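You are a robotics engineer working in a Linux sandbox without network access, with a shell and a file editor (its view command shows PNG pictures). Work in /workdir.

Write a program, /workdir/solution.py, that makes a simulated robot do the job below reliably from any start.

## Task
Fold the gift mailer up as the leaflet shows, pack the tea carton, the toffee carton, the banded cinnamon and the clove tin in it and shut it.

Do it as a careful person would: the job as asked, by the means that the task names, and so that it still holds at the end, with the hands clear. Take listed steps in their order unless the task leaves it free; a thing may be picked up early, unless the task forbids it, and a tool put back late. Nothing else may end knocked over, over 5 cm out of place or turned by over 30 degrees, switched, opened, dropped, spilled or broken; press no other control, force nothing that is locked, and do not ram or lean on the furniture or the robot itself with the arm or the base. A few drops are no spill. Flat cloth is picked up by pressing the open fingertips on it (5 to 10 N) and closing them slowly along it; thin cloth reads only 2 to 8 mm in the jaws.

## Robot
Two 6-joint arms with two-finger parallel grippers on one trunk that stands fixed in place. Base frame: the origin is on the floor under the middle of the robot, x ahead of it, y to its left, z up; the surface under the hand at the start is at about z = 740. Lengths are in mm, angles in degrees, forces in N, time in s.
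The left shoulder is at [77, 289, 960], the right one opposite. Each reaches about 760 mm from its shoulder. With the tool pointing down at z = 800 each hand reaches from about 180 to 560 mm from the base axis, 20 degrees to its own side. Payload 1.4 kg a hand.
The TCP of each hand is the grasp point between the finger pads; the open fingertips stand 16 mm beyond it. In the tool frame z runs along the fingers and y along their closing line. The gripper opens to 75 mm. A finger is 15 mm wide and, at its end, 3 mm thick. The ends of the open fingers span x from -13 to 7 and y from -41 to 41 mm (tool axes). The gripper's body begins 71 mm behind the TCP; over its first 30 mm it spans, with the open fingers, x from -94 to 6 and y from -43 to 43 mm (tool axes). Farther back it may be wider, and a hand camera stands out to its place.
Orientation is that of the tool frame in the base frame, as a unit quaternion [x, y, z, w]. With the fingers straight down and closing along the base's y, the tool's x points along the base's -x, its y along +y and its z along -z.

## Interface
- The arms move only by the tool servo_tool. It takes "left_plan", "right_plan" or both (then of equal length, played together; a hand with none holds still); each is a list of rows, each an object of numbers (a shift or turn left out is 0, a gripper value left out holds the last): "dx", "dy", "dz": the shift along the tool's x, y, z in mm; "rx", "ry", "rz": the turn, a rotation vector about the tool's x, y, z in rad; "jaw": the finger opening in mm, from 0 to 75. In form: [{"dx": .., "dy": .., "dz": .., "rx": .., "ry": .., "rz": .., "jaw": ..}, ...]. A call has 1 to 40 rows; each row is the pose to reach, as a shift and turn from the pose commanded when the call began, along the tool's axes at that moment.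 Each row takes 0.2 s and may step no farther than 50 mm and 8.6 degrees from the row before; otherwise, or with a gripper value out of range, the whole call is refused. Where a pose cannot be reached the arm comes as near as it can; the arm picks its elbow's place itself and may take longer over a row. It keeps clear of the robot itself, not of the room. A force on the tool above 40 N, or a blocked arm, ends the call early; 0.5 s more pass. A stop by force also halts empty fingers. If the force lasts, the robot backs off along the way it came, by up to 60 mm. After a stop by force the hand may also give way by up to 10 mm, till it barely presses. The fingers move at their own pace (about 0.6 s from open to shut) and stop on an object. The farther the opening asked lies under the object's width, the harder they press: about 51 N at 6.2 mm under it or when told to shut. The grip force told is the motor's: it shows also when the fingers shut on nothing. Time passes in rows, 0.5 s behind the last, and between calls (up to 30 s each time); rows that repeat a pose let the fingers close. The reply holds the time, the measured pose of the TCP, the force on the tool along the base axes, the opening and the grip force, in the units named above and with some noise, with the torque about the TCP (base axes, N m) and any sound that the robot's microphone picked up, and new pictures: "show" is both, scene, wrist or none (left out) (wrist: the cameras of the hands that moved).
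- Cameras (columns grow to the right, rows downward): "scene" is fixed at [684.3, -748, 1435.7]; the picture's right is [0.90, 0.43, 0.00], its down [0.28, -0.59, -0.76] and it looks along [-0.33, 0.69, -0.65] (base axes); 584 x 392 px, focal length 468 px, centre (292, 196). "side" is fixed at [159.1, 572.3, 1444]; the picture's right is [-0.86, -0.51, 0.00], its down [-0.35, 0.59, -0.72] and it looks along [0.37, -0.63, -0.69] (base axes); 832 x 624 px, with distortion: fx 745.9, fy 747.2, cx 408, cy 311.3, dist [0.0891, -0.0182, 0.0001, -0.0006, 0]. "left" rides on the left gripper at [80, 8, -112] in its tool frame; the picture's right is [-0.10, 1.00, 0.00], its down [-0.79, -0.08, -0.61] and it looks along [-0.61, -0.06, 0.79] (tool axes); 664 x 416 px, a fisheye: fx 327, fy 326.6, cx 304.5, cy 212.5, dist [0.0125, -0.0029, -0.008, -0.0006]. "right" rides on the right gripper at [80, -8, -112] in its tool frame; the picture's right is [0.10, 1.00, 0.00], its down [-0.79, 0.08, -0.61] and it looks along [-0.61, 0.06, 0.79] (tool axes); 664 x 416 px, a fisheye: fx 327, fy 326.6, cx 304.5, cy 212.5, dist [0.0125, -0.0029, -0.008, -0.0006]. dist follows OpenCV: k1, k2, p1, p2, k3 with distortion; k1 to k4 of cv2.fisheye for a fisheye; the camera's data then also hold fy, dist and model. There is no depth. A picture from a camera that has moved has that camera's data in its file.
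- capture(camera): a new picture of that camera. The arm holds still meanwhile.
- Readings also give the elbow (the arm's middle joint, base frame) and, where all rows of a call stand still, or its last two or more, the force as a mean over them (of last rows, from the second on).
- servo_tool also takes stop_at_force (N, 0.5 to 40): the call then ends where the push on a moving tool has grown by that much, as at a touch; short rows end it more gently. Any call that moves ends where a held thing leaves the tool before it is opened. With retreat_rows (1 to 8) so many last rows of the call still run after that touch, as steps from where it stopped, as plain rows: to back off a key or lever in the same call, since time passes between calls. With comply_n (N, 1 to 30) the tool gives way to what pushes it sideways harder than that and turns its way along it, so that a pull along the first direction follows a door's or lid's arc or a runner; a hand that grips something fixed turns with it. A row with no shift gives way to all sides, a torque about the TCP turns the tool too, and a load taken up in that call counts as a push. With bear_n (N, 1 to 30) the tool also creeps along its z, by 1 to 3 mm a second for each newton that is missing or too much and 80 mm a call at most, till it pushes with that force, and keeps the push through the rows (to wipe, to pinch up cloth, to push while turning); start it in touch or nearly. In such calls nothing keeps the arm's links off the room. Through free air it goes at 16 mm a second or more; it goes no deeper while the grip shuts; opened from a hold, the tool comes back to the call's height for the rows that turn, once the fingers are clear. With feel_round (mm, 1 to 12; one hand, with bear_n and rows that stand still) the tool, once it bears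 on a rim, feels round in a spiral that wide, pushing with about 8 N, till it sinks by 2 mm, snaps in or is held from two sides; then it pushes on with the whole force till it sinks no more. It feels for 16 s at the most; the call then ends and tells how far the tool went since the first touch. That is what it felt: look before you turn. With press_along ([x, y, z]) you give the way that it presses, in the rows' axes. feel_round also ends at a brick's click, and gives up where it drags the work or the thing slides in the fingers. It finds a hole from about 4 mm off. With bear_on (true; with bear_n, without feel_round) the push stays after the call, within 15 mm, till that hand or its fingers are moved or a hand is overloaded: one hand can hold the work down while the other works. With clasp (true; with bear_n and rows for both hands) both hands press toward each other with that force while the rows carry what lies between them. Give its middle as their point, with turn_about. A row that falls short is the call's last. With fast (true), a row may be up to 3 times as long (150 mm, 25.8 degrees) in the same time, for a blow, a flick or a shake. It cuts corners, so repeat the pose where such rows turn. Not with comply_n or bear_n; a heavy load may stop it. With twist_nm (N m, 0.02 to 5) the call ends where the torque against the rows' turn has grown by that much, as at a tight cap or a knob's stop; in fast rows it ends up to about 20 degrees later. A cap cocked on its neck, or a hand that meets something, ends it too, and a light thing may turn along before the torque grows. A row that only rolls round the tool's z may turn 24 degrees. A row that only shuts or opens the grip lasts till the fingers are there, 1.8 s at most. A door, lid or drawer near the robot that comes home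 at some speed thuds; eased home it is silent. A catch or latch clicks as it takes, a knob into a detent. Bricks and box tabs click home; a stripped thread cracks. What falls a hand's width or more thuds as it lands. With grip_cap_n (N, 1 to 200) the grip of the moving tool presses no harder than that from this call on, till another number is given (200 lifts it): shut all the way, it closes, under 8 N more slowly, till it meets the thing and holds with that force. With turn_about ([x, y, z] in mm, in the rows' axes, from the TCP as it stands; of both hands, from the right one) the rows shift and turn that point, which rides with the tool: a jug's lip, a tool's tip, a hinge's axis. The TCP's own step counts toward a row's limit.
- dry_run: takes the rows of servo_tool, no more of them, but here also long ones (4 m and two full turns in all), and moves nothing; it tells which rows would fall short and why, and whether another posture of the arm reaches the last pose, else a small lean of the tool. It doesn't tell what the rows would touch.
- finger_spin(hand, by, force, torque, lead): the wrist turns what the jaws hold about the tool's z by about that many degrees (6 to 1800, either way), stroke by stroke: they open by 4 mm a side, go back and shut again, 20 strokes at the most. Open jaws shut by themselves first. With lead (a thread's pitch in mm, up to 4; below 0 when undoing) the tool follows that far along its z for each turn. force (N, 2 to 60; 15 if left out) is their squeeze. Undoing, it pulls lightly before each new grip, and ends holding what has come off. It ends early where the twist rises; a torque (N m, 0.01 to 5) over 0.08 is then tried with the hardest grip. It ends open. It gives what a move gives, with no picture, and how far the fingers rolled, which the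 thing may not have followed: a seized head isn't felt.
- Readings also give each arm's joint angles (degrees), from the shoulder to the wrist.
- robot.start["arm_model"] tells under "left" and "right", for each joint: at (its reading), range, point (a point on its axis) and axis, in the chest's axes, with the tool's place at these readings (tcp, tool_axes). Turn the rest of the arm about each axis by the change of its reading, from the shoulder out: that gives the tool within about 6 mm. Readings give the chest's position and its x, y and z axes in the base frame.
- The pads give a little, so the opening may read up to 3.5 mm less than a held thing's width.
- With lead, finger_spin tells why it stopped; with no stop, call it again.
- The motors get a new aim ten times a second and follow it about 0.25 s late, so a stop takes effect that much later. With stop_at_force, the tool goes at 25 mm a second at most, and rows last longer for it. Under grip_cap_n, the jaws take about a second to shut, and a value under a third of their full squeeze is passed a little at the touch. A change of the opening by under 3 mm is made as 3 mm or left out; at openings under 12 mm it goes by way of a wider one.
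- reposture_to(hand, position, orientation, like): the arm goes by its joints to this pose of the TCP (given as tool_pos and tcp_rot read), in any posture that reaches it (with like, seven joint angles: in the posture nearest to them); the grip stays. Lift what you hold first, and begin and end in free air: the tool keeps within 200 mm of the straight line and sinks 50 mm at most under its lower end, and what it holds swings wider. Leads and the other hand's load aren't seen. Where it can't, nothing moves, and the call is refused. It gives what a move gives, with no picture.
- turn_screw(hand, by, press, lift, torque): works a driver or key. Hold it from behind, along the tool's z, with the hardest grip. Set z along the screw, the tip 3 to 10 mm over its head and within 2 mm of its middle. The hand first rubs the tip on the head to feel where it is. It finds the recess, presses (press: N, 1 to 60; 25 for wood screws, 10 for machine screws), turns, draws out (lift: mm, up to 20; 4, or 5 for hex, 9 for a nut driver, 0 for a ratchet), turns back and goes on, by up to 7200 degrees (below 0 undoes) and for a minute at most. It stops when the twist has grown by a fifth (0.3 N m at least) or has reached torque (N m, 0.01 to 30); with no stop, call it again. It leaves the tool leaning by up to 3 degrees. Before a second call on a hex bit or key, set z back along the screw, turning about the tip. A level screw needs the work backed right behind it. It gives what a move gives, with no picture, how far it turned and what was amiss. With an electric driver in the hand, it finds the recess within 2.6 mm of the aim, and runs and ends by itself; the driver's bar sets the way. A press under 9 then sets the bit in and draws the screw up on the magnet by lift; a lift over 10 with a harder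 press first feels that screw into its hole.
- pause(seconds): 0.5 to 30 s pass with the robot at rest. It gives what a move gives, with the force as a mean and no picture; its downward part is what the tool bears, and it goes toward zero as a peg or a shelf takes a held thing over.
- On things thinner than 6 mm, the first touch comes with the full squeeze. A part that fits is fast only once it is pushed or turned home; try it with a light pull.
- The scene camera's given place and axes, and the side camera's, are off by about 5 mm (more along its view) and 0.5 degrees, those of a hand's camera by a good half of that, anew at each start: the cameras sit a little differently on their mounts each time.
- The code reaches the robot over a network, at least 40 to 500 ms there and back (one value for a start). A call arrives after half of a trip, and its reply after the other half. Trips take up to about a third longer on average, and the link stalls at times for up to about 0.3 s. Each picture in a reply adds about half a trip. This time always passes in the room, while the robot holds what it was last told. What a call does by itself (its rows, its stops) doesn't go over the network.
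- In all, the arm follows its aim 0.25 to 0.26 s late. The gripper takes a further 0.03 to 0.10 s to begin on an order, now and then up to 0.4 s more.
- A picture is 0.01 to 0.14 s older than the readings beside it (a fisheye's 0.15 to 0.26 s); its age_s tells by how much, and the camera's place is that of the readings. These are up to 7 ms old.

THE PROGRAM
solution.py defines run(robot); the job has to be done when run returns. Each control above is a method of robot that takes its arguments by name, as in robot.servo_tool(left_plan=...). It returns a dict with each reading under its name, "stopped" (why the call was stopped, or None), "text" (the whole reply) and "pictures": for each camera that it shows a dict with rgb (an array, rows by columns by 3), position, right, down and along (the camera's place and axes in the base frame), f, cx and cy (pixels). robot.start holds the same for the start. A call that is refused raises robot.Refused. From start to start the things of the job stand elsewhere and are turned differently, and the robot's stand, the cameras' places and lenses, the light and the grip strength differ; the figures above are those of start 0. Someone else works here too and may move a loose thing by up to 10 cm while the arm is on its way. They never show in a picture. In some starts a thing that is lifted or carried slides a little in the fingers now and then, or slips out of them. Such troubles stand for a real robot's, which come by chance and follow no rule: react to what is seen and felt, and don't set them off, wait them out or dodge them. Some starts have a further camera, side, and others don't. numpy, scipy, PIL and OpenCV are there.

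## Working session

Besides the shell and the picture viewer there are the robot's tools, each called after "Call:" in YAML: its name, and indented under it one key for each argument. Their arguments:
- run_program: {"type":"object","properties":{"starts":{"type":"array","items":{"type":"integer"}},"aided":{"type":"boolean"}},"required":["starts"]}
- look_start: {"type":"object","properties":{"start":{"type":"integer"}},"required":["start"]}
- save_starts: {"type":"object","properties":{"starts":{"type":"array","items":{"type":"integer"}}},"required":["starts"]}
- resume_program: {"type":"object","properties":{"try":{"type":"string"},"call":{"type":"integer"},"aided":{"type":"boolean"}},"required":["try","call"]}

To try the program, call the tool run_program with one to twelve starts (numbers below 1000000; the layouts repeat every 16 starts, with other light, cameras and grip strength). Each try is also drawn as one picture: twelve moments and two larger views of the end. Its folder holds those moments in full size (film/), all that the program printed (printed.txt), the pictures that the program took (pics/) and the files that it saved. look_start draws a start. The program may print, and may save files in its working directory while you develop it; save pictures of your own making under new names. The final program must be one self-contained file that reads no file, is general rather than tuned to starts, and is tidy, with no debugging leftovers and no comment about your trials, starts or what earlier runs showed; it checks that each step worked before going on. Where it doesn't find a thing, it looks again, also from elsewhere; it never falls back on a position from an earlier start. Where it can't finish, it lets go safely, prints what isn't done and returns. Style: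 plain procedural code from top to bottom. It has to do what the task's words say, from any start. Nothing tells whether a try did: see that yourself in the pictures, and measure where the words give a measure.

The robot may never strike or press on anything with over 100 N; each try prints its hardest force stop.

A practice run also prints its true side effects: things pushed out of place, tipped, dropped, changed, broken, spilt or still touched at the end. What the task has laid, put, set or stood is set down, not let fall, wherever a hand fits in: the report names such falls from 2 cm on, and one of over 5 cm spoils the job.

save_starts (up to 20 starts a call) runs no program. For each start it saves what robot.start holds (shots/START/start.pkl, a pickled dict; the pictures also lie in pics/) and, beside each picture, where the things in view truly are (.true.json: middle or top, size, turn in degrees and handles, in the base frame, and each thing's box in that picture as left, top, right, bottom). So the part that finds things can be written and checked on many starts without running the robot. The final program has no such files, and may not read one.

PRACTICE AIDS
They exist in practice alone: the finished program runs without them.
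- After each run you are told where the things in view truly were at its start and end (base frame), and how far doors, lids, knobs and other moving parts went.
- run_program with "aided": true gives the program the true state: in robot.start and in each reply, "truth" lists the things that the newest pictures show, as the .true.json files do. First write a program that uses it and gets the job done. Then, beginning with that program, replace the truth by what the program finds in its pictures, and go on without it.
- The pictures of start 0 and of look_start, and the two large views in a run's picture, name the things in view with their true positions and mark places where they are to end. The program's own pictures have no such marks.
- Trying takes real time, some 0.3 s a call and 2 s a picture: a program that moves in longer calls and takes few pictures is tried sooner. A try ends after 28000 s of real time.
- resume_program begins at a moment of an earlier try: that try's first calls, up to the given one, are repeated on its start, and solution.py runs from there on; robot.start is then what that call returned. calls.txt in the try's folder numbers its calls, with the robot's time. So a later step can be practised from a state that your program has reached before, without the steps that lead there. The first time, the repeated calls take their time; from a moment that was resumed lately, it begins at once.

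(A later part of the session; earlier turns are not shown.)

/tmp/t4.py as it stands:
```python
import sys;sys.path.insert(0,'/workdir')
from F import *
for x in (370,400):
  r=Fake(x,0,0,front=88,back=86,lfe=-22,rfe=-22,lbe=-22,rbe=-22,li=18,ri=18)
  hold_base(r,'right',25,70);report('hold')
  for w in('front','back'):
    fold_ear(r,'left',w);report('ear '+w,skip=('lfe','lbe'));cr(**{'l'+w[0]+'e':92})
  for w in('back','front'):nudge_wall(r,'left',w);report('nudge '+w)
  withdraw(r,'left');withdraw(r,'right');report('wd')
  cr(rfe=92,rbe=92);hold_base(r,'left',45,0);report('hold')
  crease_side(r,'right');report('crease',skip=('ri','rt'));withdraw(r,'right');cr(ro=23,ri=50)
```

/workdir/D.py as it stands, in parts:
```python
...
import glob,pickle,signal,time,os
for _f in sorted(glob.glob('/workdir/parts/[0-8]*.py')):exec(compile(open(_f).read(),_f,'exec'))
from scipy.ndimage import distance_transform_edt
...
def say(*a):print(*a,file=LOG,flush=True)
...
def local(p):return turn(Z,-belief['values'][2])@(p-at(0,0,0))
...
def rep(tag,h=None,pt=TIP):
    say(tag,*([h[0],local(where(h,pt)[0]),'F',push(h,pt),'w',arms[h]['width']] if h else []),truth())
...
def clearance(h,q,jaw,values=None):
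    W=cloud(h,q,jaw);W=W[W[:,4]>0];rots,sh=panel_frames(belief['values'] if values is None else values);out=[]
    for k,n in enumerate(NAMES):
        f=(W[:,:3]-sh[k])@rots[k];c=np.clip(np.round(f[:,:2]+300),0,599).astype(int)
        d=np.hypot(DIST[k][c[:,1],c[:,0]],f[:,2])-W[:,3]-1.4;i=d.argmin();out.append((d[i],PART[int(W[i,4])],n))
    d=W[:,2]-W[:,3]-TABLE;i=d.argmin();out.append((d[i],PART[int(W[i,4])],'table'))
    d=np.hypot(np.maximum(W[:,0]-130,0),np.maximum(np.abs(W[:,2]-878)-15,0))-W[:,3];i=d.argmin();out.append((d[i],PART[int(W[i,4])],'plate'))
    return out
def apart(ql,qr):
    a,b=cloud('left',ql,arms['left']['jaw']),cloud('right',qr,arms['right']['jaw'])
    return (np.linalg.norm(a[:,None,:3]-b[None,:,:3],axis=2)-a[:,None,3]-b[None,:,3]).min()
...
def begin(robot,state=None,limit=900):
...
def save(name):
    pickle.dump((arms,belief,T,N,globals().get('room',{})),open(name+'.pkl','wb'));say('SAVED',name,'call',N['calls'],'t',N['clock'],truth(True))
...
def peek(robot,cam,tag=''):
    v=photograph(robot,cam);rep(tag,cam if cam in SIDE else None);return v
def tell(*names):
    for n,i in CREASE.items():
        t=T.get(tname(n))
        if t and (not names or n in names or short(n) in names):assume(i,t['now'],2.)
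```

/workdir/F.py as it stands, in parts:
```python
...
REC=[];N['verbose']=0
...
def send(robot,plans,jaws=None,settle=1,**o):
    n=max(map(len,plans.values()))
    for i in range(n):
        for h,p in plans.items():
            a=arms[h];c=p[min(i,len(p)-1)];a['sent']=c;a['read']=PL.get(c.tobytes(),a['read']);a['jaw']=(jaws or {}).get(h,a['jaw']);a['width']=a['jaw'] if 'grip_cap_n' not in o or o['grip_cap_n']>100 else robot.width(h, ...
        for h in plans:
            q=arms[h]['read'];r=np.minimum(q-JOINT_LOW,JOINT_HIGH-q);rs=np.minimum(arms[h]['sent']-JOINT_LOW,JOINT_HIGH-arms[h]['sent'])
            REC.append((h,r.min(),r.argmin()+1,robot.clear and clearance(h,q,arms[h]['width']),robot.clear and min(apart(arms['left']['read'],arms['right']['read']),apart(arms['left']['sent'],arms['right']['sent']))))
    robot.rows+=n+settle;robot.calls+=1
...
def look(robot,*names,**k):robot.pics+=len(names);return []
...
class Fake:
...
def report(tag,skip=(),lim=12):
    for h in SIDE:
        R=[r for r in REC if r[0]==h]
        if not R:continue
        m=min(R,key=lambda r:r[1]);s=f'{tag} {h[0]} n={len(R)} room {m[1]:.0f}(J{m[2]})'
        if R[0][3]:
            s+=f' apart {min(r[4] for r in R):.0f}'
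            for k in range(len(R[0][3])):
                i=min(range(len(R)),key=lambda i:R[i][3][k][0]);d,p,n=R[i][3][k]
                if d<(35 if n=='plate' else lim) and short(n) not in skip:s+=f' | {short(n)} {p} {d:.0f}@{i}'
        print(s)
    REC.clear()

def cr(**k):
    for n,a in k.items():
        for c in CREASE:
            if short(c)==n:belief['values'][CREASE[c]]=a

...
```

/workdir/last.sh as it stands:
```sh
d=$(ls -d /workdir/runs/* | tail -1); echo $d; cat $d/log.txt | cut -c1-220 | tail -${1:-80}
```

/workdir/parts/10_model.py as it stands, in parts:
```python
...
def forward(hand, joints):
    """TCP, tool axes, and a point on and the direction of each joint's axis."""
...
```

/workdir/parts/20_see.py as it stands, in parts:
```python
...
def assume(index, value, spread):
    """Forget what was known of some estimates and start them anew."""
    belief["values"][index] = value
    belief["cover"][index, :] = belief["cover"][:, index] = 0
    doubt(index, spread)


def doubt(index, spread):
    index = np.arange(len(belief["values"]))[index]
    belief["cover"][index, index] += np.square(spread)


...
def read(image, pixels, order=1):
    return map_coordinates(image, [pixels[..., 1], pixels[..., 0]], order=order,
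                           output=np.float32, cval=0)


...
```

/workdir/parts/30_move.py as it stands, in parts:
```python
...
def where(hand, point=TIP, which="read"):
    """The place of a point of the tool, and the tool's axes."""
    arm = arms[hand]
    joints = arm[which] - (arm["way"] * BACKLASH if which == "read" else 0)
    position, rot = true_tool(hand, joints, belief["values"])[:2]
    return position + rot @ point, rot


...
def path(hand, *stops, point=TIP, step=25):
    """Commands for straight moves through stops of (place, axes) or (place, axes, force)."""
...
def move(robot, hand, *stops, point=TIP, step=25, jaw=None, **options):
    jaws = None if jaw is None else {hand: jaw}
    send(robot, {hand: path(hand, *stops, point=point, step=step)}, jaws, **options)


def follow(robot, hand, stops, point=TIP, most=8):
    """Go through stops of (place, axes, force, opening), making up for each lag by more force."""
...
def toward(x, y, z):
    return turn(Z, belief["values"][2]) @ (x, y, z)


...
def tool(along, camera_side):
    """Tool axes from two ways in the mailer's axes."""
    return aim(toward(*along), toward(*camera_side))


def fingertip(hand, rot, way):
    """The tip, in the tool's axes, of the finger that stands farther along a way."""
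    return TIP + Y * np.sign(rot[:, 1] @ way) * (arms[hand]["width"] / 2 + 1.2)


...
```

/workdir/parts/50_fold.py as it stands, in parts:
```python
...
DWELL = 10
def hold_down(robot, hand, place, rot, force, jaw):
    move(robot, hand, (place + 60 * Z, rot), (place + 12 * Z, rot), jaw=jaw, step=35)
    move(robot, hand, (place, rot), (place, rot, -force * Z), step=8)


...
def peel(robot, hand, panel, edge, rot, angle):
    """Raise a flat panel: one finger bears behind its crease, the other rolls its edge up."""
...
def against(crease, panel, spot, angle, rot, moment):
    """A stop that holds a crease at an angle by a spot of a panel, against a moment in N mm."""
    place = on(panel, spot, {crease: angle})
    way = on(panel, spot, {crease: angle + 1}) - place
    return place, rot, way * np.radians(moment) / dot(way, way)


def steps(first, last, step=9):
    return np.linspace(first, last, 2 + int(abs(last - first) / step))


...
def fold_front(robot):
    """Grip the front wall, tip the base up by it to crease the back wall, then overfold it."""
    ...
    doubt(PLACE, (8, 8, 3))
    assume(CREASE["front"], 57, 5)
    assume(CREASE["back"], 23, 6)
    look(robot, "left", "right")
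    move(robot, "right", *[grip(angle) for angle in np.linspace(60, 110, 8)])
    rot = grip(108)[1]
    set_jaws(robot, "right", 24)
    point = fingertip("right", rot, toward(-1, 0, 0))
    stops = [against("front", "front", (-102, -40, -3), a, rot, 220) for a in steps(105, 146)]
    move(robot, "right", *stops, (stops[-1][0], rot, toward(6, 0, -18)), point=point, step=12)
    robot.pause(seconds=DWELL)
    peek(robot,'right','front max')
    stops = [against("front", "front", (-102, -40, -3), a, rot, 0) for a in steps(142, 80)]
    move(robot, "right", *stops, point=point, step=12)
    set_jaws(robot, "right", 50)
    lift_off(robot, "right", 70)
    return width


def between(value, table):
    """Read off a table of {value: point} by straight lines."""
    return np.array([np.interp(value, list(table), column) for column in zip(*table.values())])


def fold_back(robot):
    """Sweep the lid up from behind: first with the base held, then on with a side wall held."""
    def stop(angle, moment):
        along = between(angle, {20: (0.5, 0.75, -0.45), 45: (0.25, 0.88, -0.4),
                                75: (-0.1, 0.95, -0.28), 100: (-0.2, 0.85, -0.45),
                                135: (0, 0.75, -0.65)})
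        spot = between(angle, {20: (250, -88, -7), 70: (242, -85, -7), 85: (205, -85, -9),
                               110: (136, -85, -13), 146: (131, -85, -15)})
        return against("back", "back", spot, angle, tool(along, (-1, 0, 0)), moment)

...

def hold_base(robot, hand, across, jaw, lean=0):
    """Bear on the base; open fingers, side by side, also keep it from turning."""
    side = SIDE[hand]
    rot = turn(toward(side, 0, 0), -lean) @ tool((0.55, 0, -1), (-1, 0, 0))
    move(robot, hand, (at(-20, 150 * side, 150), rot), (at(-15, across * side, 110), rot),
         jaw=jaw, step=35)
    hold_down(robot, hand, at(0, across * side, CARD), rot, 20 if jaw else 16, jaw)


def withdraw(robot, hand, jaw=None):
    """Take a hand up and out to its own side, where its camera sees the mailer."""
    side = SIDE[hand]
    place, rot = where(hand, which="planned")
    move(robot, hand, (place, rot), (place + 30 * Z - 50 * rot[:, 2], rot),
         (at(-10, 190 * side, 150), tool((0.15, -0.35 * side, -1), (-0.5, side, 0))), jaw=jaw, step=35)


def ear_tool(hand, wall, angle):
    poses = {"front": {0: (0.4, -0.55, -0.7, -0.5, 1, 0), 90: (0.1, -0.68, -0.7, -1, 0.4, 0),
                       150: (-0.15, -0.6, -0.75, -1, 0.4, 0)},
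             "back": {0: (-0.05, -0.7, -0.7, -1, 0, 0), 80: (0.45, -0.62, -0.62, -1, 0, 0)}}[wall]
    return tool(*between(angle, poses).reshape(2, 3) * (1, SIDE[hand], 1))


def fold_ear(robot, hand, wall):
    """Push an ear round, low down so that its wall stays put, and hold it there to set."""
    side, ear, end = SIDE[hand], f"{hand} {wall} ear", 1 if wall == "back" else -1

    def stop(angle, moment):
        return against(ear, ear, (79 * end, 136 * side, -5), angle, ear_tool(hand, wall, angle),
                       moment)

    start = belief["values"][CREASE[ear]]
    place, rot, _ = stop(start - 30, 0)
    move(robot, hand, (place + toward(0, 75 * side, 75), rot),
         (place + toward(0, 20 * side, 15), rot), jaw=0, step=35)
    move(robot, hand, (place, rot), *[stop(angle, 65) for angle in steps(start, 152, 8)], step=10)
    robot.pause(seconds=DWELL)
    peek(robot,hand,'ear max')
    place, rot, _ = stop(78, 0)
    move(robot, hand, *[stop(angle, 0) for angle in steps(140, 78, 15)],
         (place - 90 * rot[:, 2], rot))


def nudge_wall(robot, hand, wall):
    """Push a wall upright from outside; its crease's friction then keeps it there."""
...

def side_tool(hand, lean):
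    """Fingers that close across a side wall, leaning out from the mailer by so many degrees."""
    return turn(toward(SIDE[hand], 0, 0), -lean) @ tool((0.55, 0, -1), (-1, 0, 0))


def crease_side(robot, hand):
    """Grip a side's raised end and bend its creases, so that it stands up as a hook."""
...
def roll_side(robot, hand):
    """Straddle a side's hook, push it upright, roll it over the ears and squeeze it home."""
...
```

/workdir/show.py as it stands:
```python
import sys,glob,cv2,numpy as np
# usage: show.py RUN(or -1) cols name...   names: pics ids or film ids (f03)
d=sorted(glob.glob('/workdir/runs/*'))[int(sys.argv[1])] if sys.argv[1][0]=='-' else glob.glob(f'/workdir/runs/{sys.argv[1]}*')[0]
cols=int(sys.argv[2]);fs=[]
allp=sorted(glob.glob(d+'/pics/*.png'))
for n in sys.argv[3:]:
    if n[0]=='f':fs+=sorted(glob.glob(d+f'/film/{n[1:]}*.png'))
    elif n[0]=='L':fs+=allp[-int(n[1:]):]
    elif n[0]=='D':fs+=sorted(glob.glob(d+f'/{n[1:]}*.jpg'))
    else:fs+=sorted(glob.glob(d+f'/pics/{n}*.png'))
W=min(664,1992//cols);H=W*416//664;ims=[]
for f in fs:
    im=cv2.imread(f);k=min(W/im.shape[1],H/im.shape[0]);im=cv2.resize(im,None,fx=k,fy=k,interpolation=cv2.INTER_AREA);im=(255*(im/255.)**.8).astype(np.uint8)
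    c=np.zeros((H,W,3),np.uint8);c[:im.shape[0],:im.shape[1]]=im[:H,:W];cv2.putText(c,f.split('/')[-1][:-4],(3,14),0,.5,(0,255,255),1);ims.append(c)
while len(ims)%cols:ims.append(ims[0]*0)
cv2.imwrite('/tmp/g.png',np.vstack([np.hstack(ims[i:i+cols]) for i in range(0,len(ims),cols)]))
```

```bash
cd /workdir; python - <<'E'
s=open('parts/50_fold.py').read()
a=s.index('    poses = {"front": {0: (0.4');b=s.index('    return tool(*between(angle, poses)')
s=s[:a]+'''    poses = {"front": {0: (0.5, -0.58, -0.8, -0.35, 1, 0), 90: (0.15, -0.7, -0.7, -0.6, 0.8, 0),
                       150: (-0.15, -0.62, -0.75, -0.2, 1, 0)},
             "back": {10: (-0.3, -0.8, -0.6, -0.9, 0.4, 0), 60: (0.1, -0.82, -0.55, -1, 0, 0),
                      100: (0.35, -0.78, -0.62, -0.7, 0.7, 0),
                      150: (0.35, -0.7, -0.7, -0.1, 1, 0)}}[wall]
'''+s[b:]
open('parts/50_fold.py','w').write(s)
E
python /tmp/t4.py | head -6
cat > solution.py <<'E'
import sys; sys.path.insert(0,'/workdir')
from D import *
def run(robot):
    robot=begin(robot,'021_start4/b',limit=1500);N['verbose']=0
    try:
        w=fold_front(robot);peek(robot,'right',('front',w));tell()
        doubt(PLACE,(8,8,3));assume(CREASE['back'],22,10);look(robot,'right','scene');save('c')
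        fold_back(robot)
        withdraw(robot,'right');withdraw(robot,'left');peek(robot,'right');peek(robot,'scene');tell()
        doubt(PLACE,(8,8,3));look(robot,'right','left');save('d')
        for h in SIDE:
            w=peel(robot,h,f'{h} inner',(0,233.7*SIDE[h],0),side_tool(h,0),44);rep(('peel',w),h);withdraw(robot,h)
            assume(CREASE[f'{h} inner'],20,4);doubt(CREASE[f'{h} top'],2);doubt(PLACE,(3,3,1));look(robot,h)
        save('d2')
        for h in('left','right'):
            hold_base(robot,OTHER[h],25,70);rep('hold',OTHER[h])
            for w in('front','back'):
                fold_ear(robot,h,w);assume(CREASE[f'{h} {w} ear'],90,6);doubt(PLACE,(2,2,1));doubt(CREASE[w],5)
                peek(robot,h,'ear rest')
            if h=='right':
                for w in('back','front'):nudge_wall(robot,h,w);peek(robot,h,'nudged')
            withdraw(robot,h);withdraw(robot,OTHER[h]);peek(robot,'scene');peek(robot,'left');tell()
            look(robot,'right','left')
        hold_base(robot,'left',45,0);look(robot,'right')
        save('e')
        h='right'
        crease_side(robot,h);withdraw(robot,h);peek(robot,h,'creased');tell()
        doubt(PLACE,(3,3,1));look(robot,h,'scene')
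        save('f');N['verbose']=1
        roll_side(robot,h);peek(robot,'right');save('g')
    except Trouble as e:say('TROUBLE',e)
E
```

```text
hold r n=25 room 25(J4) apart 192
ear front l n=62 room 5(J3) apart 25 | lid body 5@49 | lw body 2@41
ear back l n=79 room 4(J4) apart 33 | lw finger -1@72 | li cam -4@62
nudge back l n=28 room 5(J4) apart 73 | back finger -1@14 | lid finger 8@14 | lbe finger -0@14 | lw finger -1@15
nudge front l n=38 room 10(J3) apart 50 | front finger 1@24 | lfe finger 2@24
wd l n=10 room 13(J3) apart 134
```

Call:
resume_program:
  try: "021_start4"
  call: 23
  aided: true

```text
start 4: the program ran to its end; ended at 180 s after 46 calls; force stops 0; side effects: gift left roll is still touched; gift left inner is still touched; picture: runs/041_start4/film.png
truly, at the start (base frame, mm): gift mailer middle [456.0, -7.0, 741.0], turned -88.0 degrees; tea carton middle [565.0, 373.0, 750.0], turned 68.0 degrees; gift mailer inside top [460.0, -7.0, 743.0], turned -88.0 degrees; toffee carton middle [311.0, 275.0, 749.0], turned 109.0 degrees; banded cinnamon middle [339.0, -291.0, 749.0], turned 128.0 degrees; clove tin middle [448.0, -308.0, 749.0], turned 89.0 degrees; gift mailer left front ear middle [364.0, 114.0, 741.0], turned to -0.0 degrees (shut 90.0, open 0.0); gift mailer left inner wall middle [447.0, 197.0, 741.0], turned to 0.0 degrees (shut 90.0, open 0.0); gift mailer left wall top middle [449.0, 163.0, 741.0], turned to 0.0 degrees (shut 90.0, open 0.0); gift mailer right front ear middle [375.0, -135.0, 741.0], turned to -0.0 degrees (shut 90.0, open 0.0); gift mailer left outer wall middle [450.0, 128.0, 741.0], turned to -0.0 degrees (shut 90.0, open 0.0); gift mailer front wall middle [368.0, -11.0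, 741.0], turned to 0.0 degrees (shut 90.0, open 0.0); gift mailer right outer wall middle [462.0, -142.0, 741.0], turned to -0.0 degrees (shut 90.0, open 0.0); gift mailer right wall top middle [463.0, -176.0, 741.0], turned to 0.0 degrees (shut 90.0, open 0.0); gift mailer right inner wall middle [465.0, -211.0, 741.0], turned to 0.0 degrees (shut 90.0, open 0.0); gift mailer left back ear middle [537.0, 122.0, 741.0], turned to 0.0 degrees (shut 90.0, open 0.0)
truly, at the end (base frame, mm): gift mailer middle [401.0, -8.0, 742.0], turned -86.0 degrees; tea carton middle [565.0, 373.0, 750.0], turned 68.0 degrees; gift mailer inside top [405.0, -8.0, 743.0], turned -86.0 degrees; toffee carton middle [311.0, 275.0, 749.0], turned 109.0 degrees; banded cinnamon middle [339.0, -291.0, 749.0], turned 128.0 degrees; clove tin middle [448.0, -308.0, 749.0], turned 89.0 degrees; gift mailer left inner wall middle [386.0, 196.0, 742.0], turned to 0.5 degrees (shut 90.0, open 0.0); gift mailer left wall top middle [389.0, 162.0, 741.0], turned to 0.1 degrees (shut 90.0, open 0.0); gift mailer left outer wall middle [391.0, 127.0, 741.0], turned to -0.1 degrees (shut 90.0, open 0.0); gift mailer left front ear middle [324.0, 112.0, 769.0], turned to 0.2 degrees (shut 90.0, open 0.0); gift mailer left back ear middle [456.0, 120.0, 771.0], turned to -16.4 degrees (shut 90.0, open 0.0); gift mailer right lid wing middle [467.0, -119.0, 860.0], turned to 0.3 degrees (shut 90.0, open 0.0); gift mailer left lid wing middle [451.0, 111.0, 860.0], turned to 0.3 degrees (shut 90.0, open 0.0); gift mailer right inner wall middle [415.0, -211.0, 742.0], turned to -0.0 degrees (shut 90.0, open 0.0); gift mailer right front ear middle [341.0, -137.0, 769.0], turned to 0.0 degrees (shut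 90.0, open 0.0); gift mailer right wall top middle [413.0, -177.0, 742.0], turned to 0.6 degrees (shut 90.0, open 0.0)
truly, parts that move: gift mailer left front ear turns from 90 (shut) to 0 (open) degrees: -0 at the start, -0 to 0.3 on the way, 0.2 at the end; gift mailer left inner wall turns from 90 (shut) to 0 (open) degrees: 0 at the start, 0 to 0.5 on the way, 0.5 at the end; gift mailer left wall top turns from 90 (shut) to 0 (open) degrees: 0 at the start, -0.4 to 0.7 on the way, 0.1 at the end; gift mailer right front ear turns from 90 (shut) to 0 (open) degrees: -0 at the start, -0 to 0.1 on the way, 0 at the end; gift mailer left outer wall turns from 90 (shut) to 0 (open) degrees: -0 at the start, -0.1 to 2.3 on the way, -0.1 at the end; gift mailer front wall turns from 90 (shut) to 0 (open) degrees: 0 at the start, 0 to 113.2 on the way, 66.2 at the end; gift mailer right outer wall turns from 90 (shut) to 0 (open) degrees: -0 at the start, -0 to 0.7 on the way, 0 at the end; gift mailer right wall top turns from 90 (shut) to 0 (open) degrees: 0 at the start, 0 to 0.8 on the way, 0.6 at the end
```

```bash
cd /workdir; ./last.sh 90 | grep -v "^  fit" | cut -c1-200
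```

```text
/workdir/runs/041_start4
front max r [-27.3 -44.7  24.5] F [  7.9   0.2 -19.5] w 25.1 [401 -11 4] front=113 back=22
('front', 2.9) r [-55.  -39.7 110.2] F [ 0.2 -0.5  0.6] w 49.8 [401 -12 4] front=66 back=22
SAVED c call 45 t 100.8 [401 -12 4][402.  -10.8   4.1] front=66/66 back=22/22
back max [402 -12 4] front=66 back=150 lid=7 lbe=-13? rbe=-35
 r [ -10.3 -189.   150.4] F [ 0.  -0.4  0.3] w 0.0 [402 -12 4] front=66? back=150? lbe=-16 rbe=-16
 [402 -12 4] front=66? back=150? lbe=-16 rbe=-16
SAVED d call 63 t 164.0 [402 -12 4][402.  -11.8   4.1] front=66?/67 back=150?/149 lbe=-16/-17 rbe=-16/-17
!! servo_tool None left hand out of reach, approached as far as the arm can: row 1 (row 1: the arm would meet the robot's body; short by 5.0 mm and 2.0 degrees) | left joints allow a turn about the to
TROUBLE a move ended early (out of reach)
```

```bash
cd /workdir; grep "fit\|!!" runs/041_start4/log.txt | cut -c1-420; ls runs/041_start4/pics runs/041_start4/*.jpg | grep -v json; python show.py 041 3 $(ls runs/041_start4/pics/*.png | xargs -n1 basename | cut -c1-3 | head -9)
```

```text
  fit ['9le', '10ri'] 468 0.63 [399 -11 3][397.5 -11.4   3. ] front=57/58 back=23/22
  fit ['11ri', '12sc'] 979 0.32 [401 -12 4][402.  -10.8   4.1] front=66/66 back=22/22
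  fit ['13ri', '14le'] 278 0.27 [402 -12 4][402.  -11.8   4.1] front=66?/67 back=150?/149 lbe=-16/-17 rbe=-16/-17
  fit ['15le'] 181 0.78 [402 -12 4][403.5 -11.1   3.9] front=66?/66 back=150?/149 lbe=-16/-17 rbe=-16?/-17
!! servo_tool None left hand out of reach, approached as far as the arm can: row 1 (row 1: the arm would meet the robot's body; short by 5.0 mm and 2.0 degrees) | left joints allow a turn about the tool's z of: [150.0, -100.0]
runs/041_start4/o009_left.jpg
runs/041_start4/o010_right.jpg
runs/041_start4/o011_right.jpg
runs/041_start4/o012_scene.jpg
runs/041_start4/o013_right.jpg
runs/041_start4/o014_left.jpg
runs/041_start4/o015_left.jpg

runs/041_start4/pics:
031_right.png
045_left.png
046_right.png
053_right.png
058_right.png
059_right.png
060_scene.png
076_scene.png
081_right.png
082_scene.png
083_right.png
084_left.png
086_left.png
```

View /tmp/g.png

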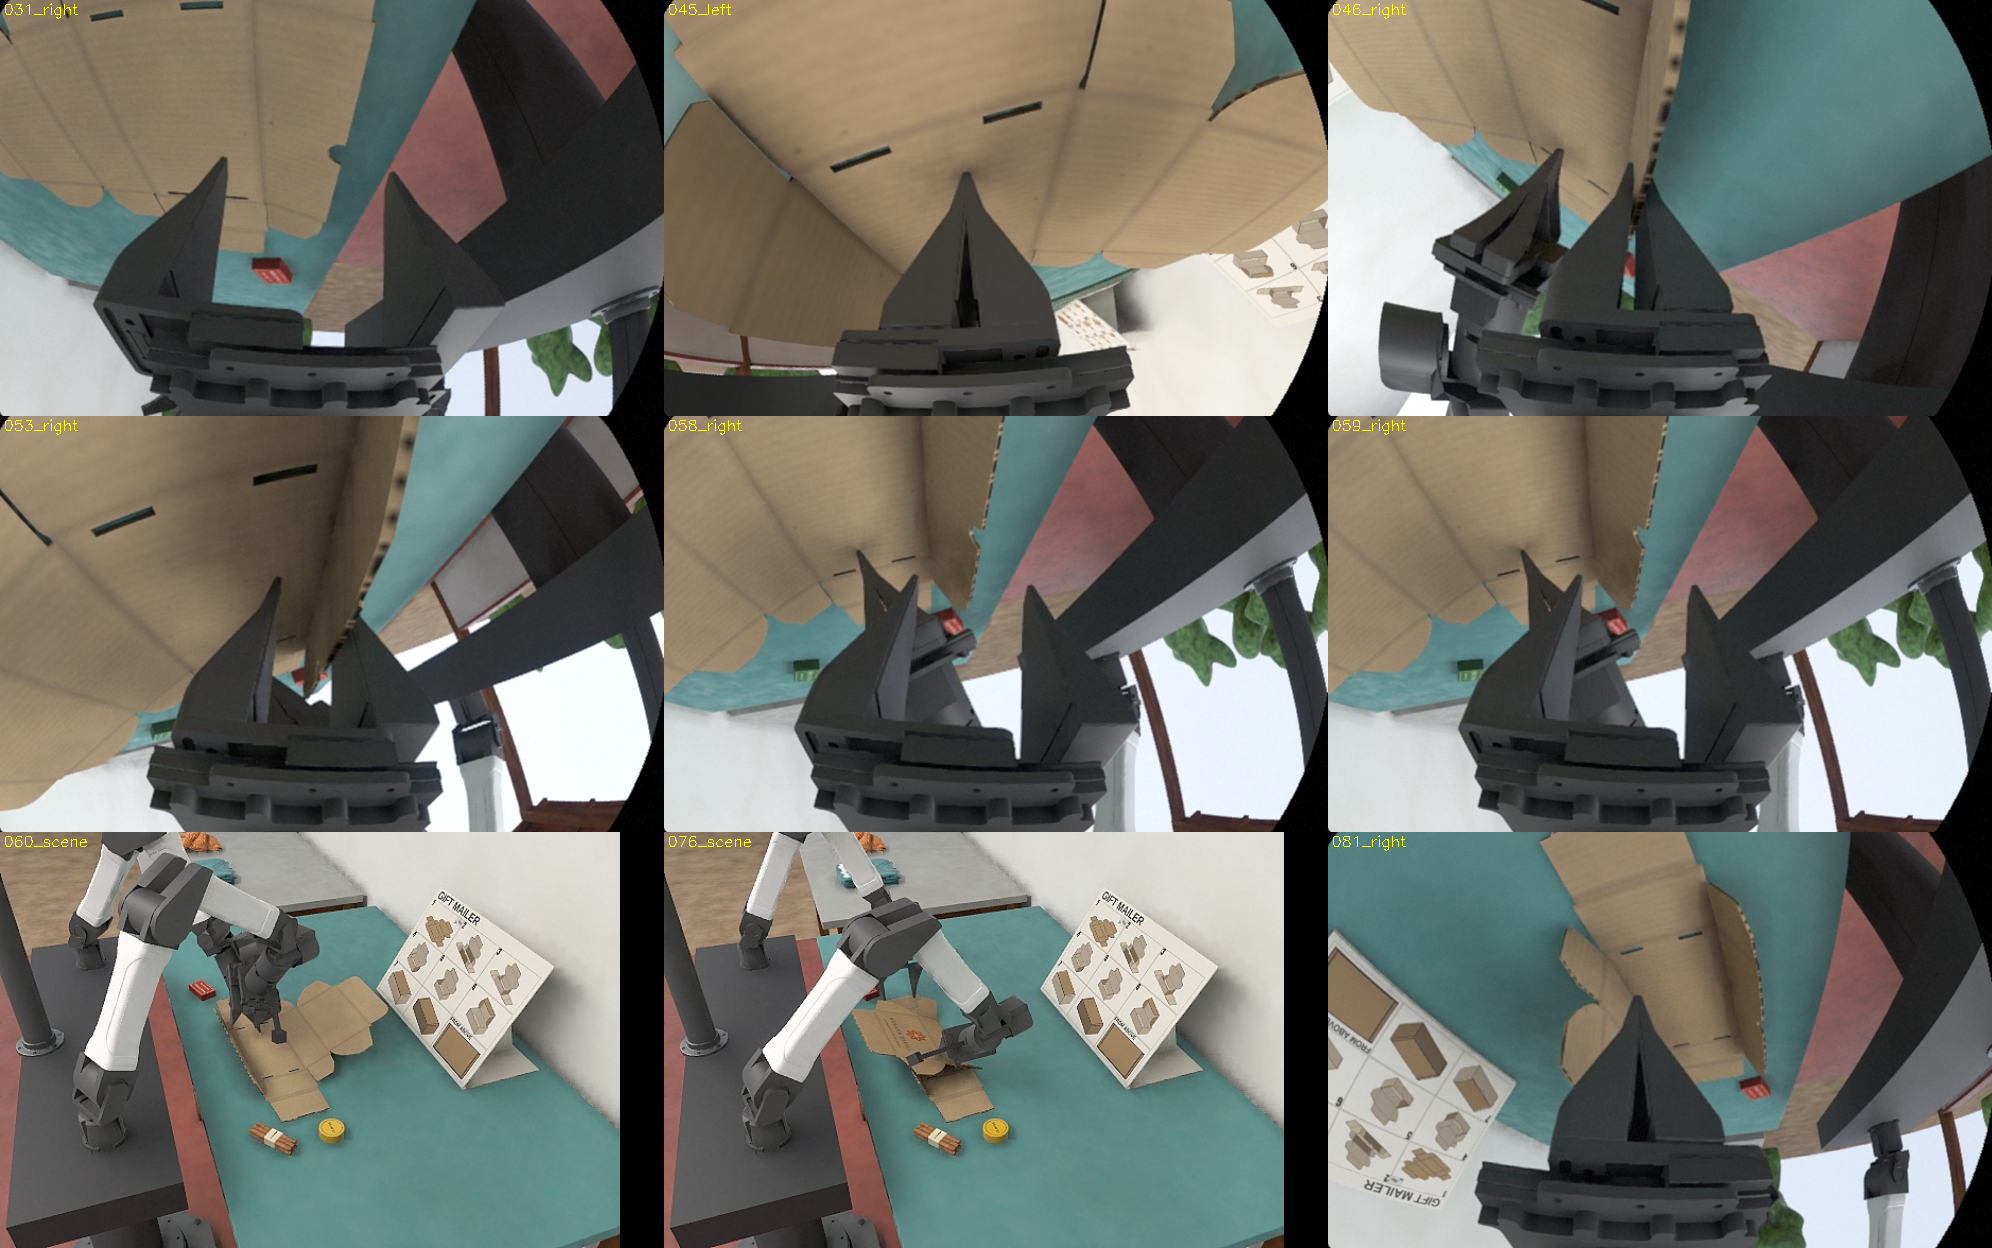

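```bash
cd /workdir; tail -4 runs/041_start4/calls.txt; cat > /tmp/t6.py <<'E'
import sys;sys.path.insert(0,'/workdir')
from F import *
st=pickle.load(open('/workdir/runs/041_start4/v015.pk','rb'));b,a,t=pickle.loads(st[1]);belief.update(b);arms.update(a)
for h in SIDE:
    print(h,arms[h]['read'],arms[h]['sent'],local(where(h)[0]))
    print(sorted(clearance(h,arms[h]['read'],75))[:4],clearance(h,arms[h]['read'],75)[-1])
print(apart(arms['left']['read'],arms['right']['read']))
E
python /tmp/t6.py; python show.py 041 2 084 086 f11 f10
```

```text
66 170.8 s servo_tool
67 173.0 s servo_tool
68 179.5 s servo_tool
69 180.3 s servo_tool
left [ 21.6  21.7 133.9   1.3 101.5  24.4] [ 21.6  22.5 134.2   0.5 102.   24.6] [ -3.9 201.3  23.2]
[(np.float64(9.116377732275035), 'finger', 'left wing'), (np.float64(25.05810918385112), 'finger', 'left back ear'), (np.float64(34.98350943163802), 'finger', 'left inner'), (np.float64(36.19257099475317), 'finger', 'table')] (np.float64(87.09163091495462), 'cam', 'plate')
right [ 12.8  16.5 102.3  51.   72.7 -54.2] [ 13.1  15.8 102.6  50.6  73.5 -54.5] [ -10.9 -188.5  150. ]
[(np.float64(99.38319050759469), 'finger', 'right wing'), (np.float64(121.28212805366576), 'finger', 'lid'), (np.float64(123.41052147410362), 'finger', 'tuck'), (np.float64(126.02149349510753), 'finger', 'right front ear')] (np.float64(217.5839773410332), 'finger', 'plate')
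299.10155496080085
```

View /tmp/g.png

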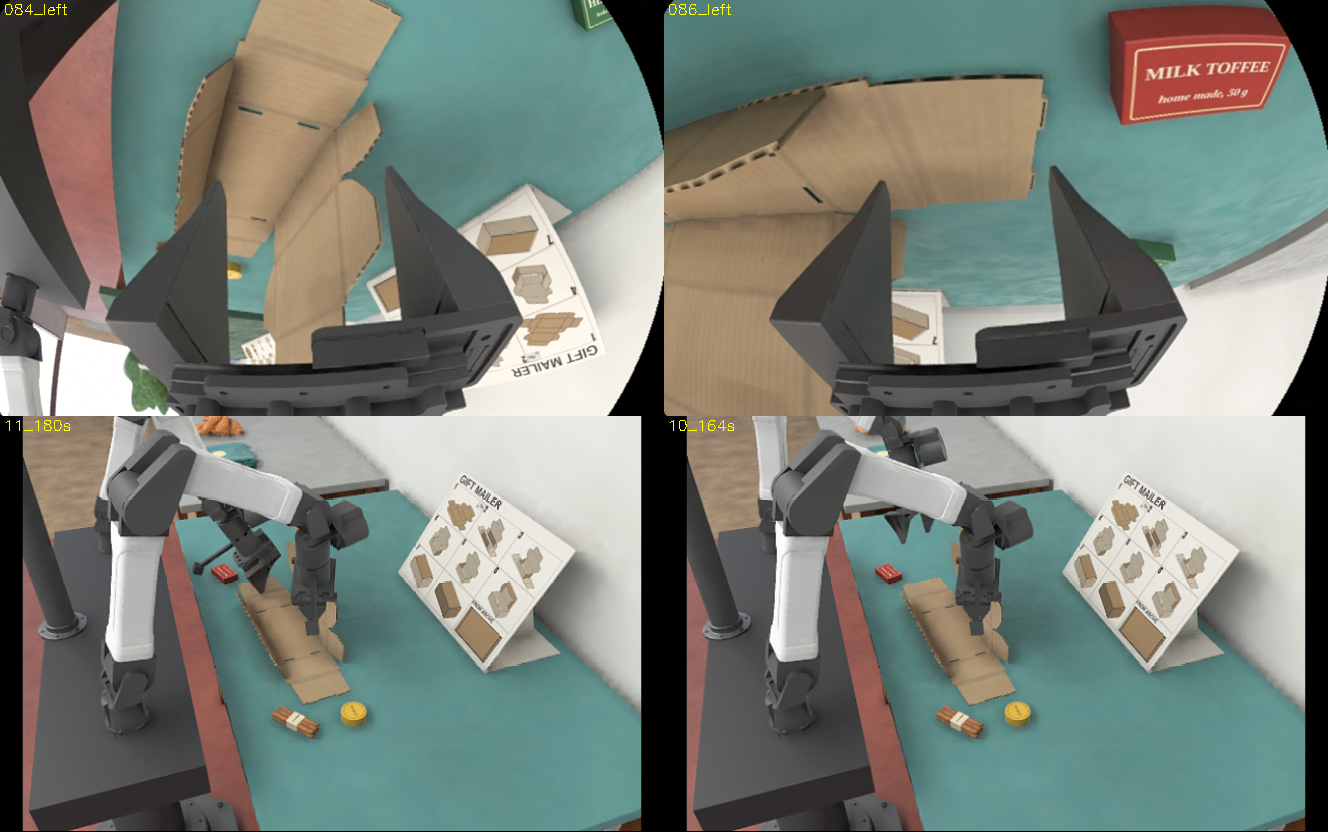

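```bash
cd /workdir; cat > /tmp/t6.py <<'E'
import sys;sys.path.insert(0,'/workdir')
from F import *
def selfd(h,q):
    p,R,ps,ax=forward(h,q);c=p+R@(90,8*SIDE[h],-122)
    seg=lambda a,b:min(np.linalg.norm(c-a-(b-a)*t) for t in np.linspace(0,1,20))
    return c,round(seg(ps[0],ps[1])),round(seg(ps[1],ps[2])),round(seg(ps[2],ps[3])),ps[2],ps[3],p
for pitch in(.45,.55):
  r=Fake(402,-11,4);h='left'
  rot=tool((pitch,0,-1),(-1,0,0));pt=TIP
  move(r,h,(at(0,202,3),rot));pt=fingertip(h,rot,toward(0,-1,0));pl,ro=where(h,pt)
  move(r,h,(pl,ro,-25*Z),point=pt)
  print(arms[h]['read'],arms[h]['sent'],clearance(h,arms[h]['sent'],75)[-1],selfd(h,arms[h]['sent']))
E
python /tmp/t6.py; grep -h "robot's body" runs/0*/log.txt | cut -c1-200 | head; python - <<'E'
import pickle
s=pickle.load(open('/workdir/shots/4/start.pkl','rb'));print(s.keys());print(s['text'][:1500])
E
```

```text
[ 20.8  25.6 131.4   0.7  99.9  23. ] [ 20.5  31.9 135.7  11.5 102.6  20.9] (np.float64(42.174756653248025), 'cam', 'plate') (array([184.8, 221.7, 829.6]), 183, 183, 182, array([ 209.6,  244.1, 1184. ]), array([313.4, 205.3, 957.4]), array([285.5, 238. , 717.1]))
[ 22.   24.2 136.2  -6.8 102.2  23.2] [ 21.7  30.5 140.6   6.7 103.8  20.8] (np.float64(33.32572808042333), 'cam', 'plate') (array([168.4, 226.5, 823.2]), 177, 177, 182, array([ 203.3,  243.1, 1187.4]), array([293.4, 207.3, 954.5]), array([272.7, 241.9, 713.9]))
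-70 750 25 0.25 [-0. -1. -0.] 22 right hand would fall short: row 15, 16, 17, 18, 19, 20, 21, 22 (row 15: the arm would meet the robot's body; short by 5.0 mm and 0.0 degrees; no clear posture reaches
-70 750 35 0.25 [-0. -1. -0.] 22 right hand would fall short: row 14, 15, 16, 17, 18, 19, 20, 21, 22 (row 14: the arm would meet the robot's body; short by 5.0 mm and 0.0 degrees; no clear posture rea
-70 750 45 0.25 [-0. -1. -0.] 22 right hand would fall short: row 11, 12, 13, 14, 15, 16, 17, 18, 19, 20, 21, 22 (row 11: the arm would meet the robot's body; short by 11.0 mm and 0.0 degrees; no clea
-70 750 25 0.25 [-1. -0. -0.] 22 right hand would fall short: row 10, 11, 12, 13, 14, 15, 16, 17, 18, 19, 20, 21, 22 (row 10: the arm would meet the robot's body; short by 5.0 mm and 0.0 degrees; no c
-70 800 35 0.25 [-0. -1. -0.] 22 right hand would fall short: row 14, 15, 16, 17, 18, 19, 20, 21, 22 (row 14: the arm would meet the robot's body; short by 5.0 mm and 0.0 degrees; no clear posture rea
-200 750 35 0 [-0. -1. -0.] 22 right hand would fall short: row 15, 16, 17, 18, 19, 20, 21, 22 (row 15: the arm would meet the robot's body; short by 13.0 mm and 0.0 degrees; no clear posture reaches 
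-200 750 20 0 [-1. -0. -0.] 22 right hand would fall short: row 11, 12, 13, 14, 15, 16, 17, 18, 19, 20, 21, 22 (row 11: the arm would meet the robot's body; short by 8.0 mm and 0.0 degrees; no clear p
0 750 35 0.6 [-0. -1. -0.] 22 right hand would fall short: row 13, 14, 15, 16, 17, 18, 19, 20, 21, 22 (row 13: the arm would meet the robot's body; short by 4.0 mm and 0.0 degrees; no clear posture re
-70 750 60 0.25 [-0. -1. -0.] 22 right hand would fall short: row 2, 3, 4, 5, 6, 7, 8, 9, 10, 11, 12, 13, 14, 15, 16, 17, 18, 19, 20, 21, 22 (row 2: the arm would meet the robot's body; short by 9.0 m
!! servo_tool None left hand out of reach, approached as far as the arm can: row 1 (row 1: the arm would meet the robot's body; short by 5.0 mm and 2.0 degrees) | left joints allow a turn about the to
dict_keys(['stopped', 'text', 'clock', 'left_tool_pos', 'left_tcp_rot', 'left_force', 'left_moment', 'left_grip_width', 'left_grasp_force', 'left_joint angles', 'left_elbow', 'right_tool_pos', 'right_tcp_rot', 'right_force', 'right_moment', 'right_grip_width', 'right_grasp_force', 'right_joint angles', 'right_elbow', 'chest position', 'chest axes', 'pictures', 'arm_model'])
clock: 0.0
left_tool_pos: [342.2, 186.6, 953.7]
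left_tcp_rot: [0.002, 1.0, -0.003, -0.01]
left_force: [-0.4, -0.4, -0.9]
left_moment: [0.0, -0.01, -0.03]
left_grip_width: 75.0
left_grasp_force: 0.1
left_joint angles: [18.9, 17.2, 0.0, 90.8, 72.9, 89.3, 18.7]
left_elbow: [153.0, 268.1, 1212.1]
right_tool_pos: [306.7, -130.7, 975.6]
right_tcp_rot: [-0.002, 1.0, 0.004, 0.002]
right_force: [-0.6, 0.4, 0.0]
right_moment: [0.01, 0.0, -0.01]
right_grip_width: 75.0
right_grasp_force: 0.1
right_joint angles: [30.1, 13.8, 0.0, 90.1, 75.8, 89.6, 29.8]
right_elbow: [132.1, -258.9, 1216.0]
chest position: [-0.1, -0.2, 959.9]
chest axes: [[1.0, 0.0, 0.0], [0.0, 1.0, 0.0], [0.0, 0.0, 1.0]]
```

```bash
cd /workdir; python - <<'E'
s=open('parts/50_fold.py').read()
a=s.index('    stops = [against("front", "front", (-102, -40, -3), a, rot, 220)');b=s.index('    robot.pause(seconds=DWELL)')
s=s[:a]+'''    stops = [against("front", "front", (-105, -40, -3), a, rot, 290) for a in steps(106, 146)]
    follow(robot, "right", [(*stop, 24) for stop in stops], point)
    move(robot, "right", (stops[-1][0], rot, toward(6, 0, -17)), point=point)
'''+s[b:]
s=s.replace('against("front", "front", (-102, -40, -3), a, rot, 0)','against("front", "front", (-105, -40, -3), a, rot, 0)')
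a=s.index('def hold_base');b=s.index('def withdraw')
s=s[:a]+'''def hold_base(robot, hand):
    """Bear on the base; two fingertips, set apart, also keep it from turning."""
    side = SIDE[hand]
    rot = tool((0.12, -0.55 * side, -1), (0, side, 0))
    move(robot, hand, (at(-5, 150 * side, 150), rot), (at(0, 70 * side, 110), rot), jaw=44, step=35)
    hold_down(robot, hand, at(0, 35 * side, CARD), rot, 19, 44)


'''+s[b:]
s=s.replace('''def side_tool(hand, lean):''','''def side_tool(hand, lean, pitch=0.55):''').replace("tool((0.55, 0, -1), (-1, 0, 0))","tool((pitch, 0, -1), (-1, 0, 0))")
s=s.replace("10: (-0.3, -0.8, -0.6, -0.9, 0.4, 0), 60: (0.1, -0.82, -0.55, -1, 0, 0),","10: (-0.25, -0.75, -0.65, -0.9, 0.3, 0), 60: (0.1, -0.78, -0.6, -1, 0, 0),")
s=s.replace('''    place, rot, _ = stop(78, 0)
    move(robot, hand, *[stop(angle, 0) for angle in steps(140, 78, 15)],
         (place - 90 * rot[:, 2], rot))''','''    rot = stop(120, 0)[1]
    stops = [(stop(angle, 0)[0], rot) for angle in steps(135, 80, 15)]
    move(robot, hand, *stops, (stops[-1][0] - 90 * rot[:, 2], rot))''')
open('parts/50_fold.py','w').write(s)
s=open('F.py').read()
s=s.replace("robot.clear and clearance(h,q,arms[h]['width']),","robot.clear and clearance(h,q,arms[h]['width'])[:-1]+[clearance(h,arms[h]['sent'],75)[-1]],").replace("d<(35 if n=='plate'","d<(45 if n=='plate'")
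open('F.py','w').write(s)
s=open('D.py').read()
s=s.replace("if t and (not names or","if t and t['n']>=N['calls']-3 and (not names or")
open('D.py','w').write(s)
E
cat > /tmp/t4.py <<'E'
import sys;sys.path.insert(0,'/workdir')
from F import *
for x in (370,400):
  r=Fake(x,0,0,front=88,back=88,lfe=-18,rfe=-18,lbe=-18,rbe=-18)
  peel(r,'left','left inner',(0,233.7,0),side_tool('left',0,.25),44);report('peel');withdraw(r,'left');cr(li=18,ri=18);REC.clear()
  hold_base(r,'right');report('hold')
  for w in('front','back'):
    fold_ear(r,'left',w);report('ear '+w,skip=('lfe','lbe'));cr(**{'l'+w[0]+'e':92})
  for w in('back','front'):nudge_wall(r,'left',w);report('nudge '+w)
  withdraw(r,'left');withdraw(r,'right');report('wd')
  cr(rfe=92,rbe=92);hold_base(r,'left');report('hold')
  crease_side(r,'right');report('crease',skip=('ri','rt'));withdraw(r,'right');cr(ro=23,ri=50);roll_side(r,'right');report('roll',skip=('ri','rt','ro'))
E
python /tmp/t4.py
```

```text
peel l n=68 room 28(J4) apart 243 | back finger -1@52 | lid finger -1@51 | lbe finger -0@52 | lw body -1@60 | lo finger 9@47
hold r n=36 room 21(J4) apart 127 | base finger 12@31 | front finger 6@27
ear front l n=47 room 5(J3) apart 43 | lid body 1@32 | lw body -1@31 | plate arm 38@11
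ear back l n=70 room 5(J4) apart 48 | lid body 5@58 | lw finger -1@40 | li cam -5@61
nudge back l n=35 room 5(J4) apart 101 | back finger -0@20 | lid finger 6@21 | lbe finger 1@22 | lw body -1@21
nudge front l n=39 room 10(J3) apart 63 | front finger 1@25 | lfe finger 2@25
wd l n=10 room 13(J3) apart 153
wd r n=17 room 43(J4) apart 156 | base finger 12@0 | front finger 6@0
hold l n=23 room 44(J4) apart 135 | base finger 12@18 | front finger 6@14
crease r n=71 room 27(J3) apart 57
roll r n=70 room 22(J3) apart 51 | rfe finger -1@64 | rbe finger 1@69
peel l n=68 room 28(J4) apart 246 | back finger -1@51 | lid finger -1@57 | lbe finger -0@51 | lw body -1@61 | lo finger 9@53
hold r n=36 room 21(J4) apart 126 | base finger 12@35 | front finger 6@27
ear front l n=47 room 11(J3) apart 43 | lid body 1@32 | lw body -1@31
ear back l n=70 room 4(J4) apart 48 | lid body 5@58 | lw finger -1@40 | li cam -5@61
nudge back l n=35 room 3(J4) apart 101 | back finger -0@20 | lid finger 6@21 | lbe finger 1@22 | lw body -1@21
nudge front l n=38 room 14(J4) apart 63 | front finger 1@24 | lfe finger 2@24
wd l n=10 room 17(J3) apart 153
wd r n=17 room 41(J4) apart 156 | base finger 12@0 | front finger 6@0
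hold l n=23 room 42(J4) apart 135 | base finger 12@22 | front finger 6@14
crease r n=71 room 34(J3) apart 57
roll r n=70 room 25(J5) apart 51 | rfe finger -1@64 | rbe finger 1@68
```

```bash
cd /workdir; python - <<'E'
s=open('parts/50_fold.py').read()
a=s.index('    poses = {"front": {0: (0.5');b=s.index('    return tool(*between(angle, poses)')
s=s[:a]+'''    poses = {"front": {0: (0.45, -0.58, -0.8, -0.3, 1, 0), 90: (0.15, -0.7, -0.7, -0.25, 1, 0),
                       150: (-0.15, -0.62, -0.75, -0.15, 1, 0)},
             "back": {10: (-0.25, -0.75, -0.65, -0.9, 0.3, 0), 55: (0.1, -0.78, -0.62, -0.9, 0.4, 0),
                      95: (0.35, -0.72, -0.68, -0.4, 0.9, 0),
                      150: (0.35, -0.66, -0.75, -0.1, 1, 0)}}[wall]
'''+s[b:]
s=s.replace("tool((0.12, -0.55 * side, -1), (0, side, 0))","tool((0.05, -0.55 * side, -1), (0, side, 0))").replace("(at(-5, 150 * side, 150), rot), (at(0, 70 * side, 110), rot), jaw=44","(at(-3, 150 * side, 150), rot), (at(-1, 70 * side, 110), rot), jaw=40").replace("rot, 19, 44)","rot, 19, 40)")
open('parts/50_fold.py','w').write(s)
E
sed -i "s/(0,233.7,0),side_tool('left',0,.25)/(-10,233.7,0),side_tool('left',0,.3)/" /tmp/t4.py; python /tmp/t4.py | head -9
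sed -i "s/(0,233.7\*SIDE\[h\],0),side_tool(h,0)/(-10,233.7*SIDE[h],0),side_tool(h,0,.3)/; s/hold_base(robot,OTHER\[h\],25,70)/hold_base(robot,OTHER[h])/; s/hold_base(robot,'left',45,0)/hold_base(robot,'left')/; s/peek(robot,'right');peek(robot,'scene');tell()/assume(CREASE['back'],88,5);peek(robot,'right');tell()/" solution.py
```

```text
peel l n=68 room 28(J4) apart 244 | back finger 4@48 | lid body 4@48 | lbe finger 6@41 | lw body 4@40 | lo finger 9@50 | table finger 12@50 | plate cam 39@20
hold r n=36 room 21(J4) apart 128 | front finger 12@27
ear front l n=46 room 7(J3) apart 44 | lid body 10@34 | plate arm 44@11
ear back l n=63 room 4(J4) apart 42 | lw body -1@39 | li cam 8@42
nudge back l n=38 room 5(J4) apart 99 | back finger -0@23 | lid finger 6@24 | lbe finger 1@25 | lw body -1@24
nudge front l n=39 room 12(J3) apart 66 | front finger 0@25 | lfe finger 2@25
wd l n=10 room 14(J3) apart 155
wd r n=17 room 43(J4) apart 156 | front finger 12@0
hold l n=23 room 42(J4) apart 135 | front finger 12@14
```

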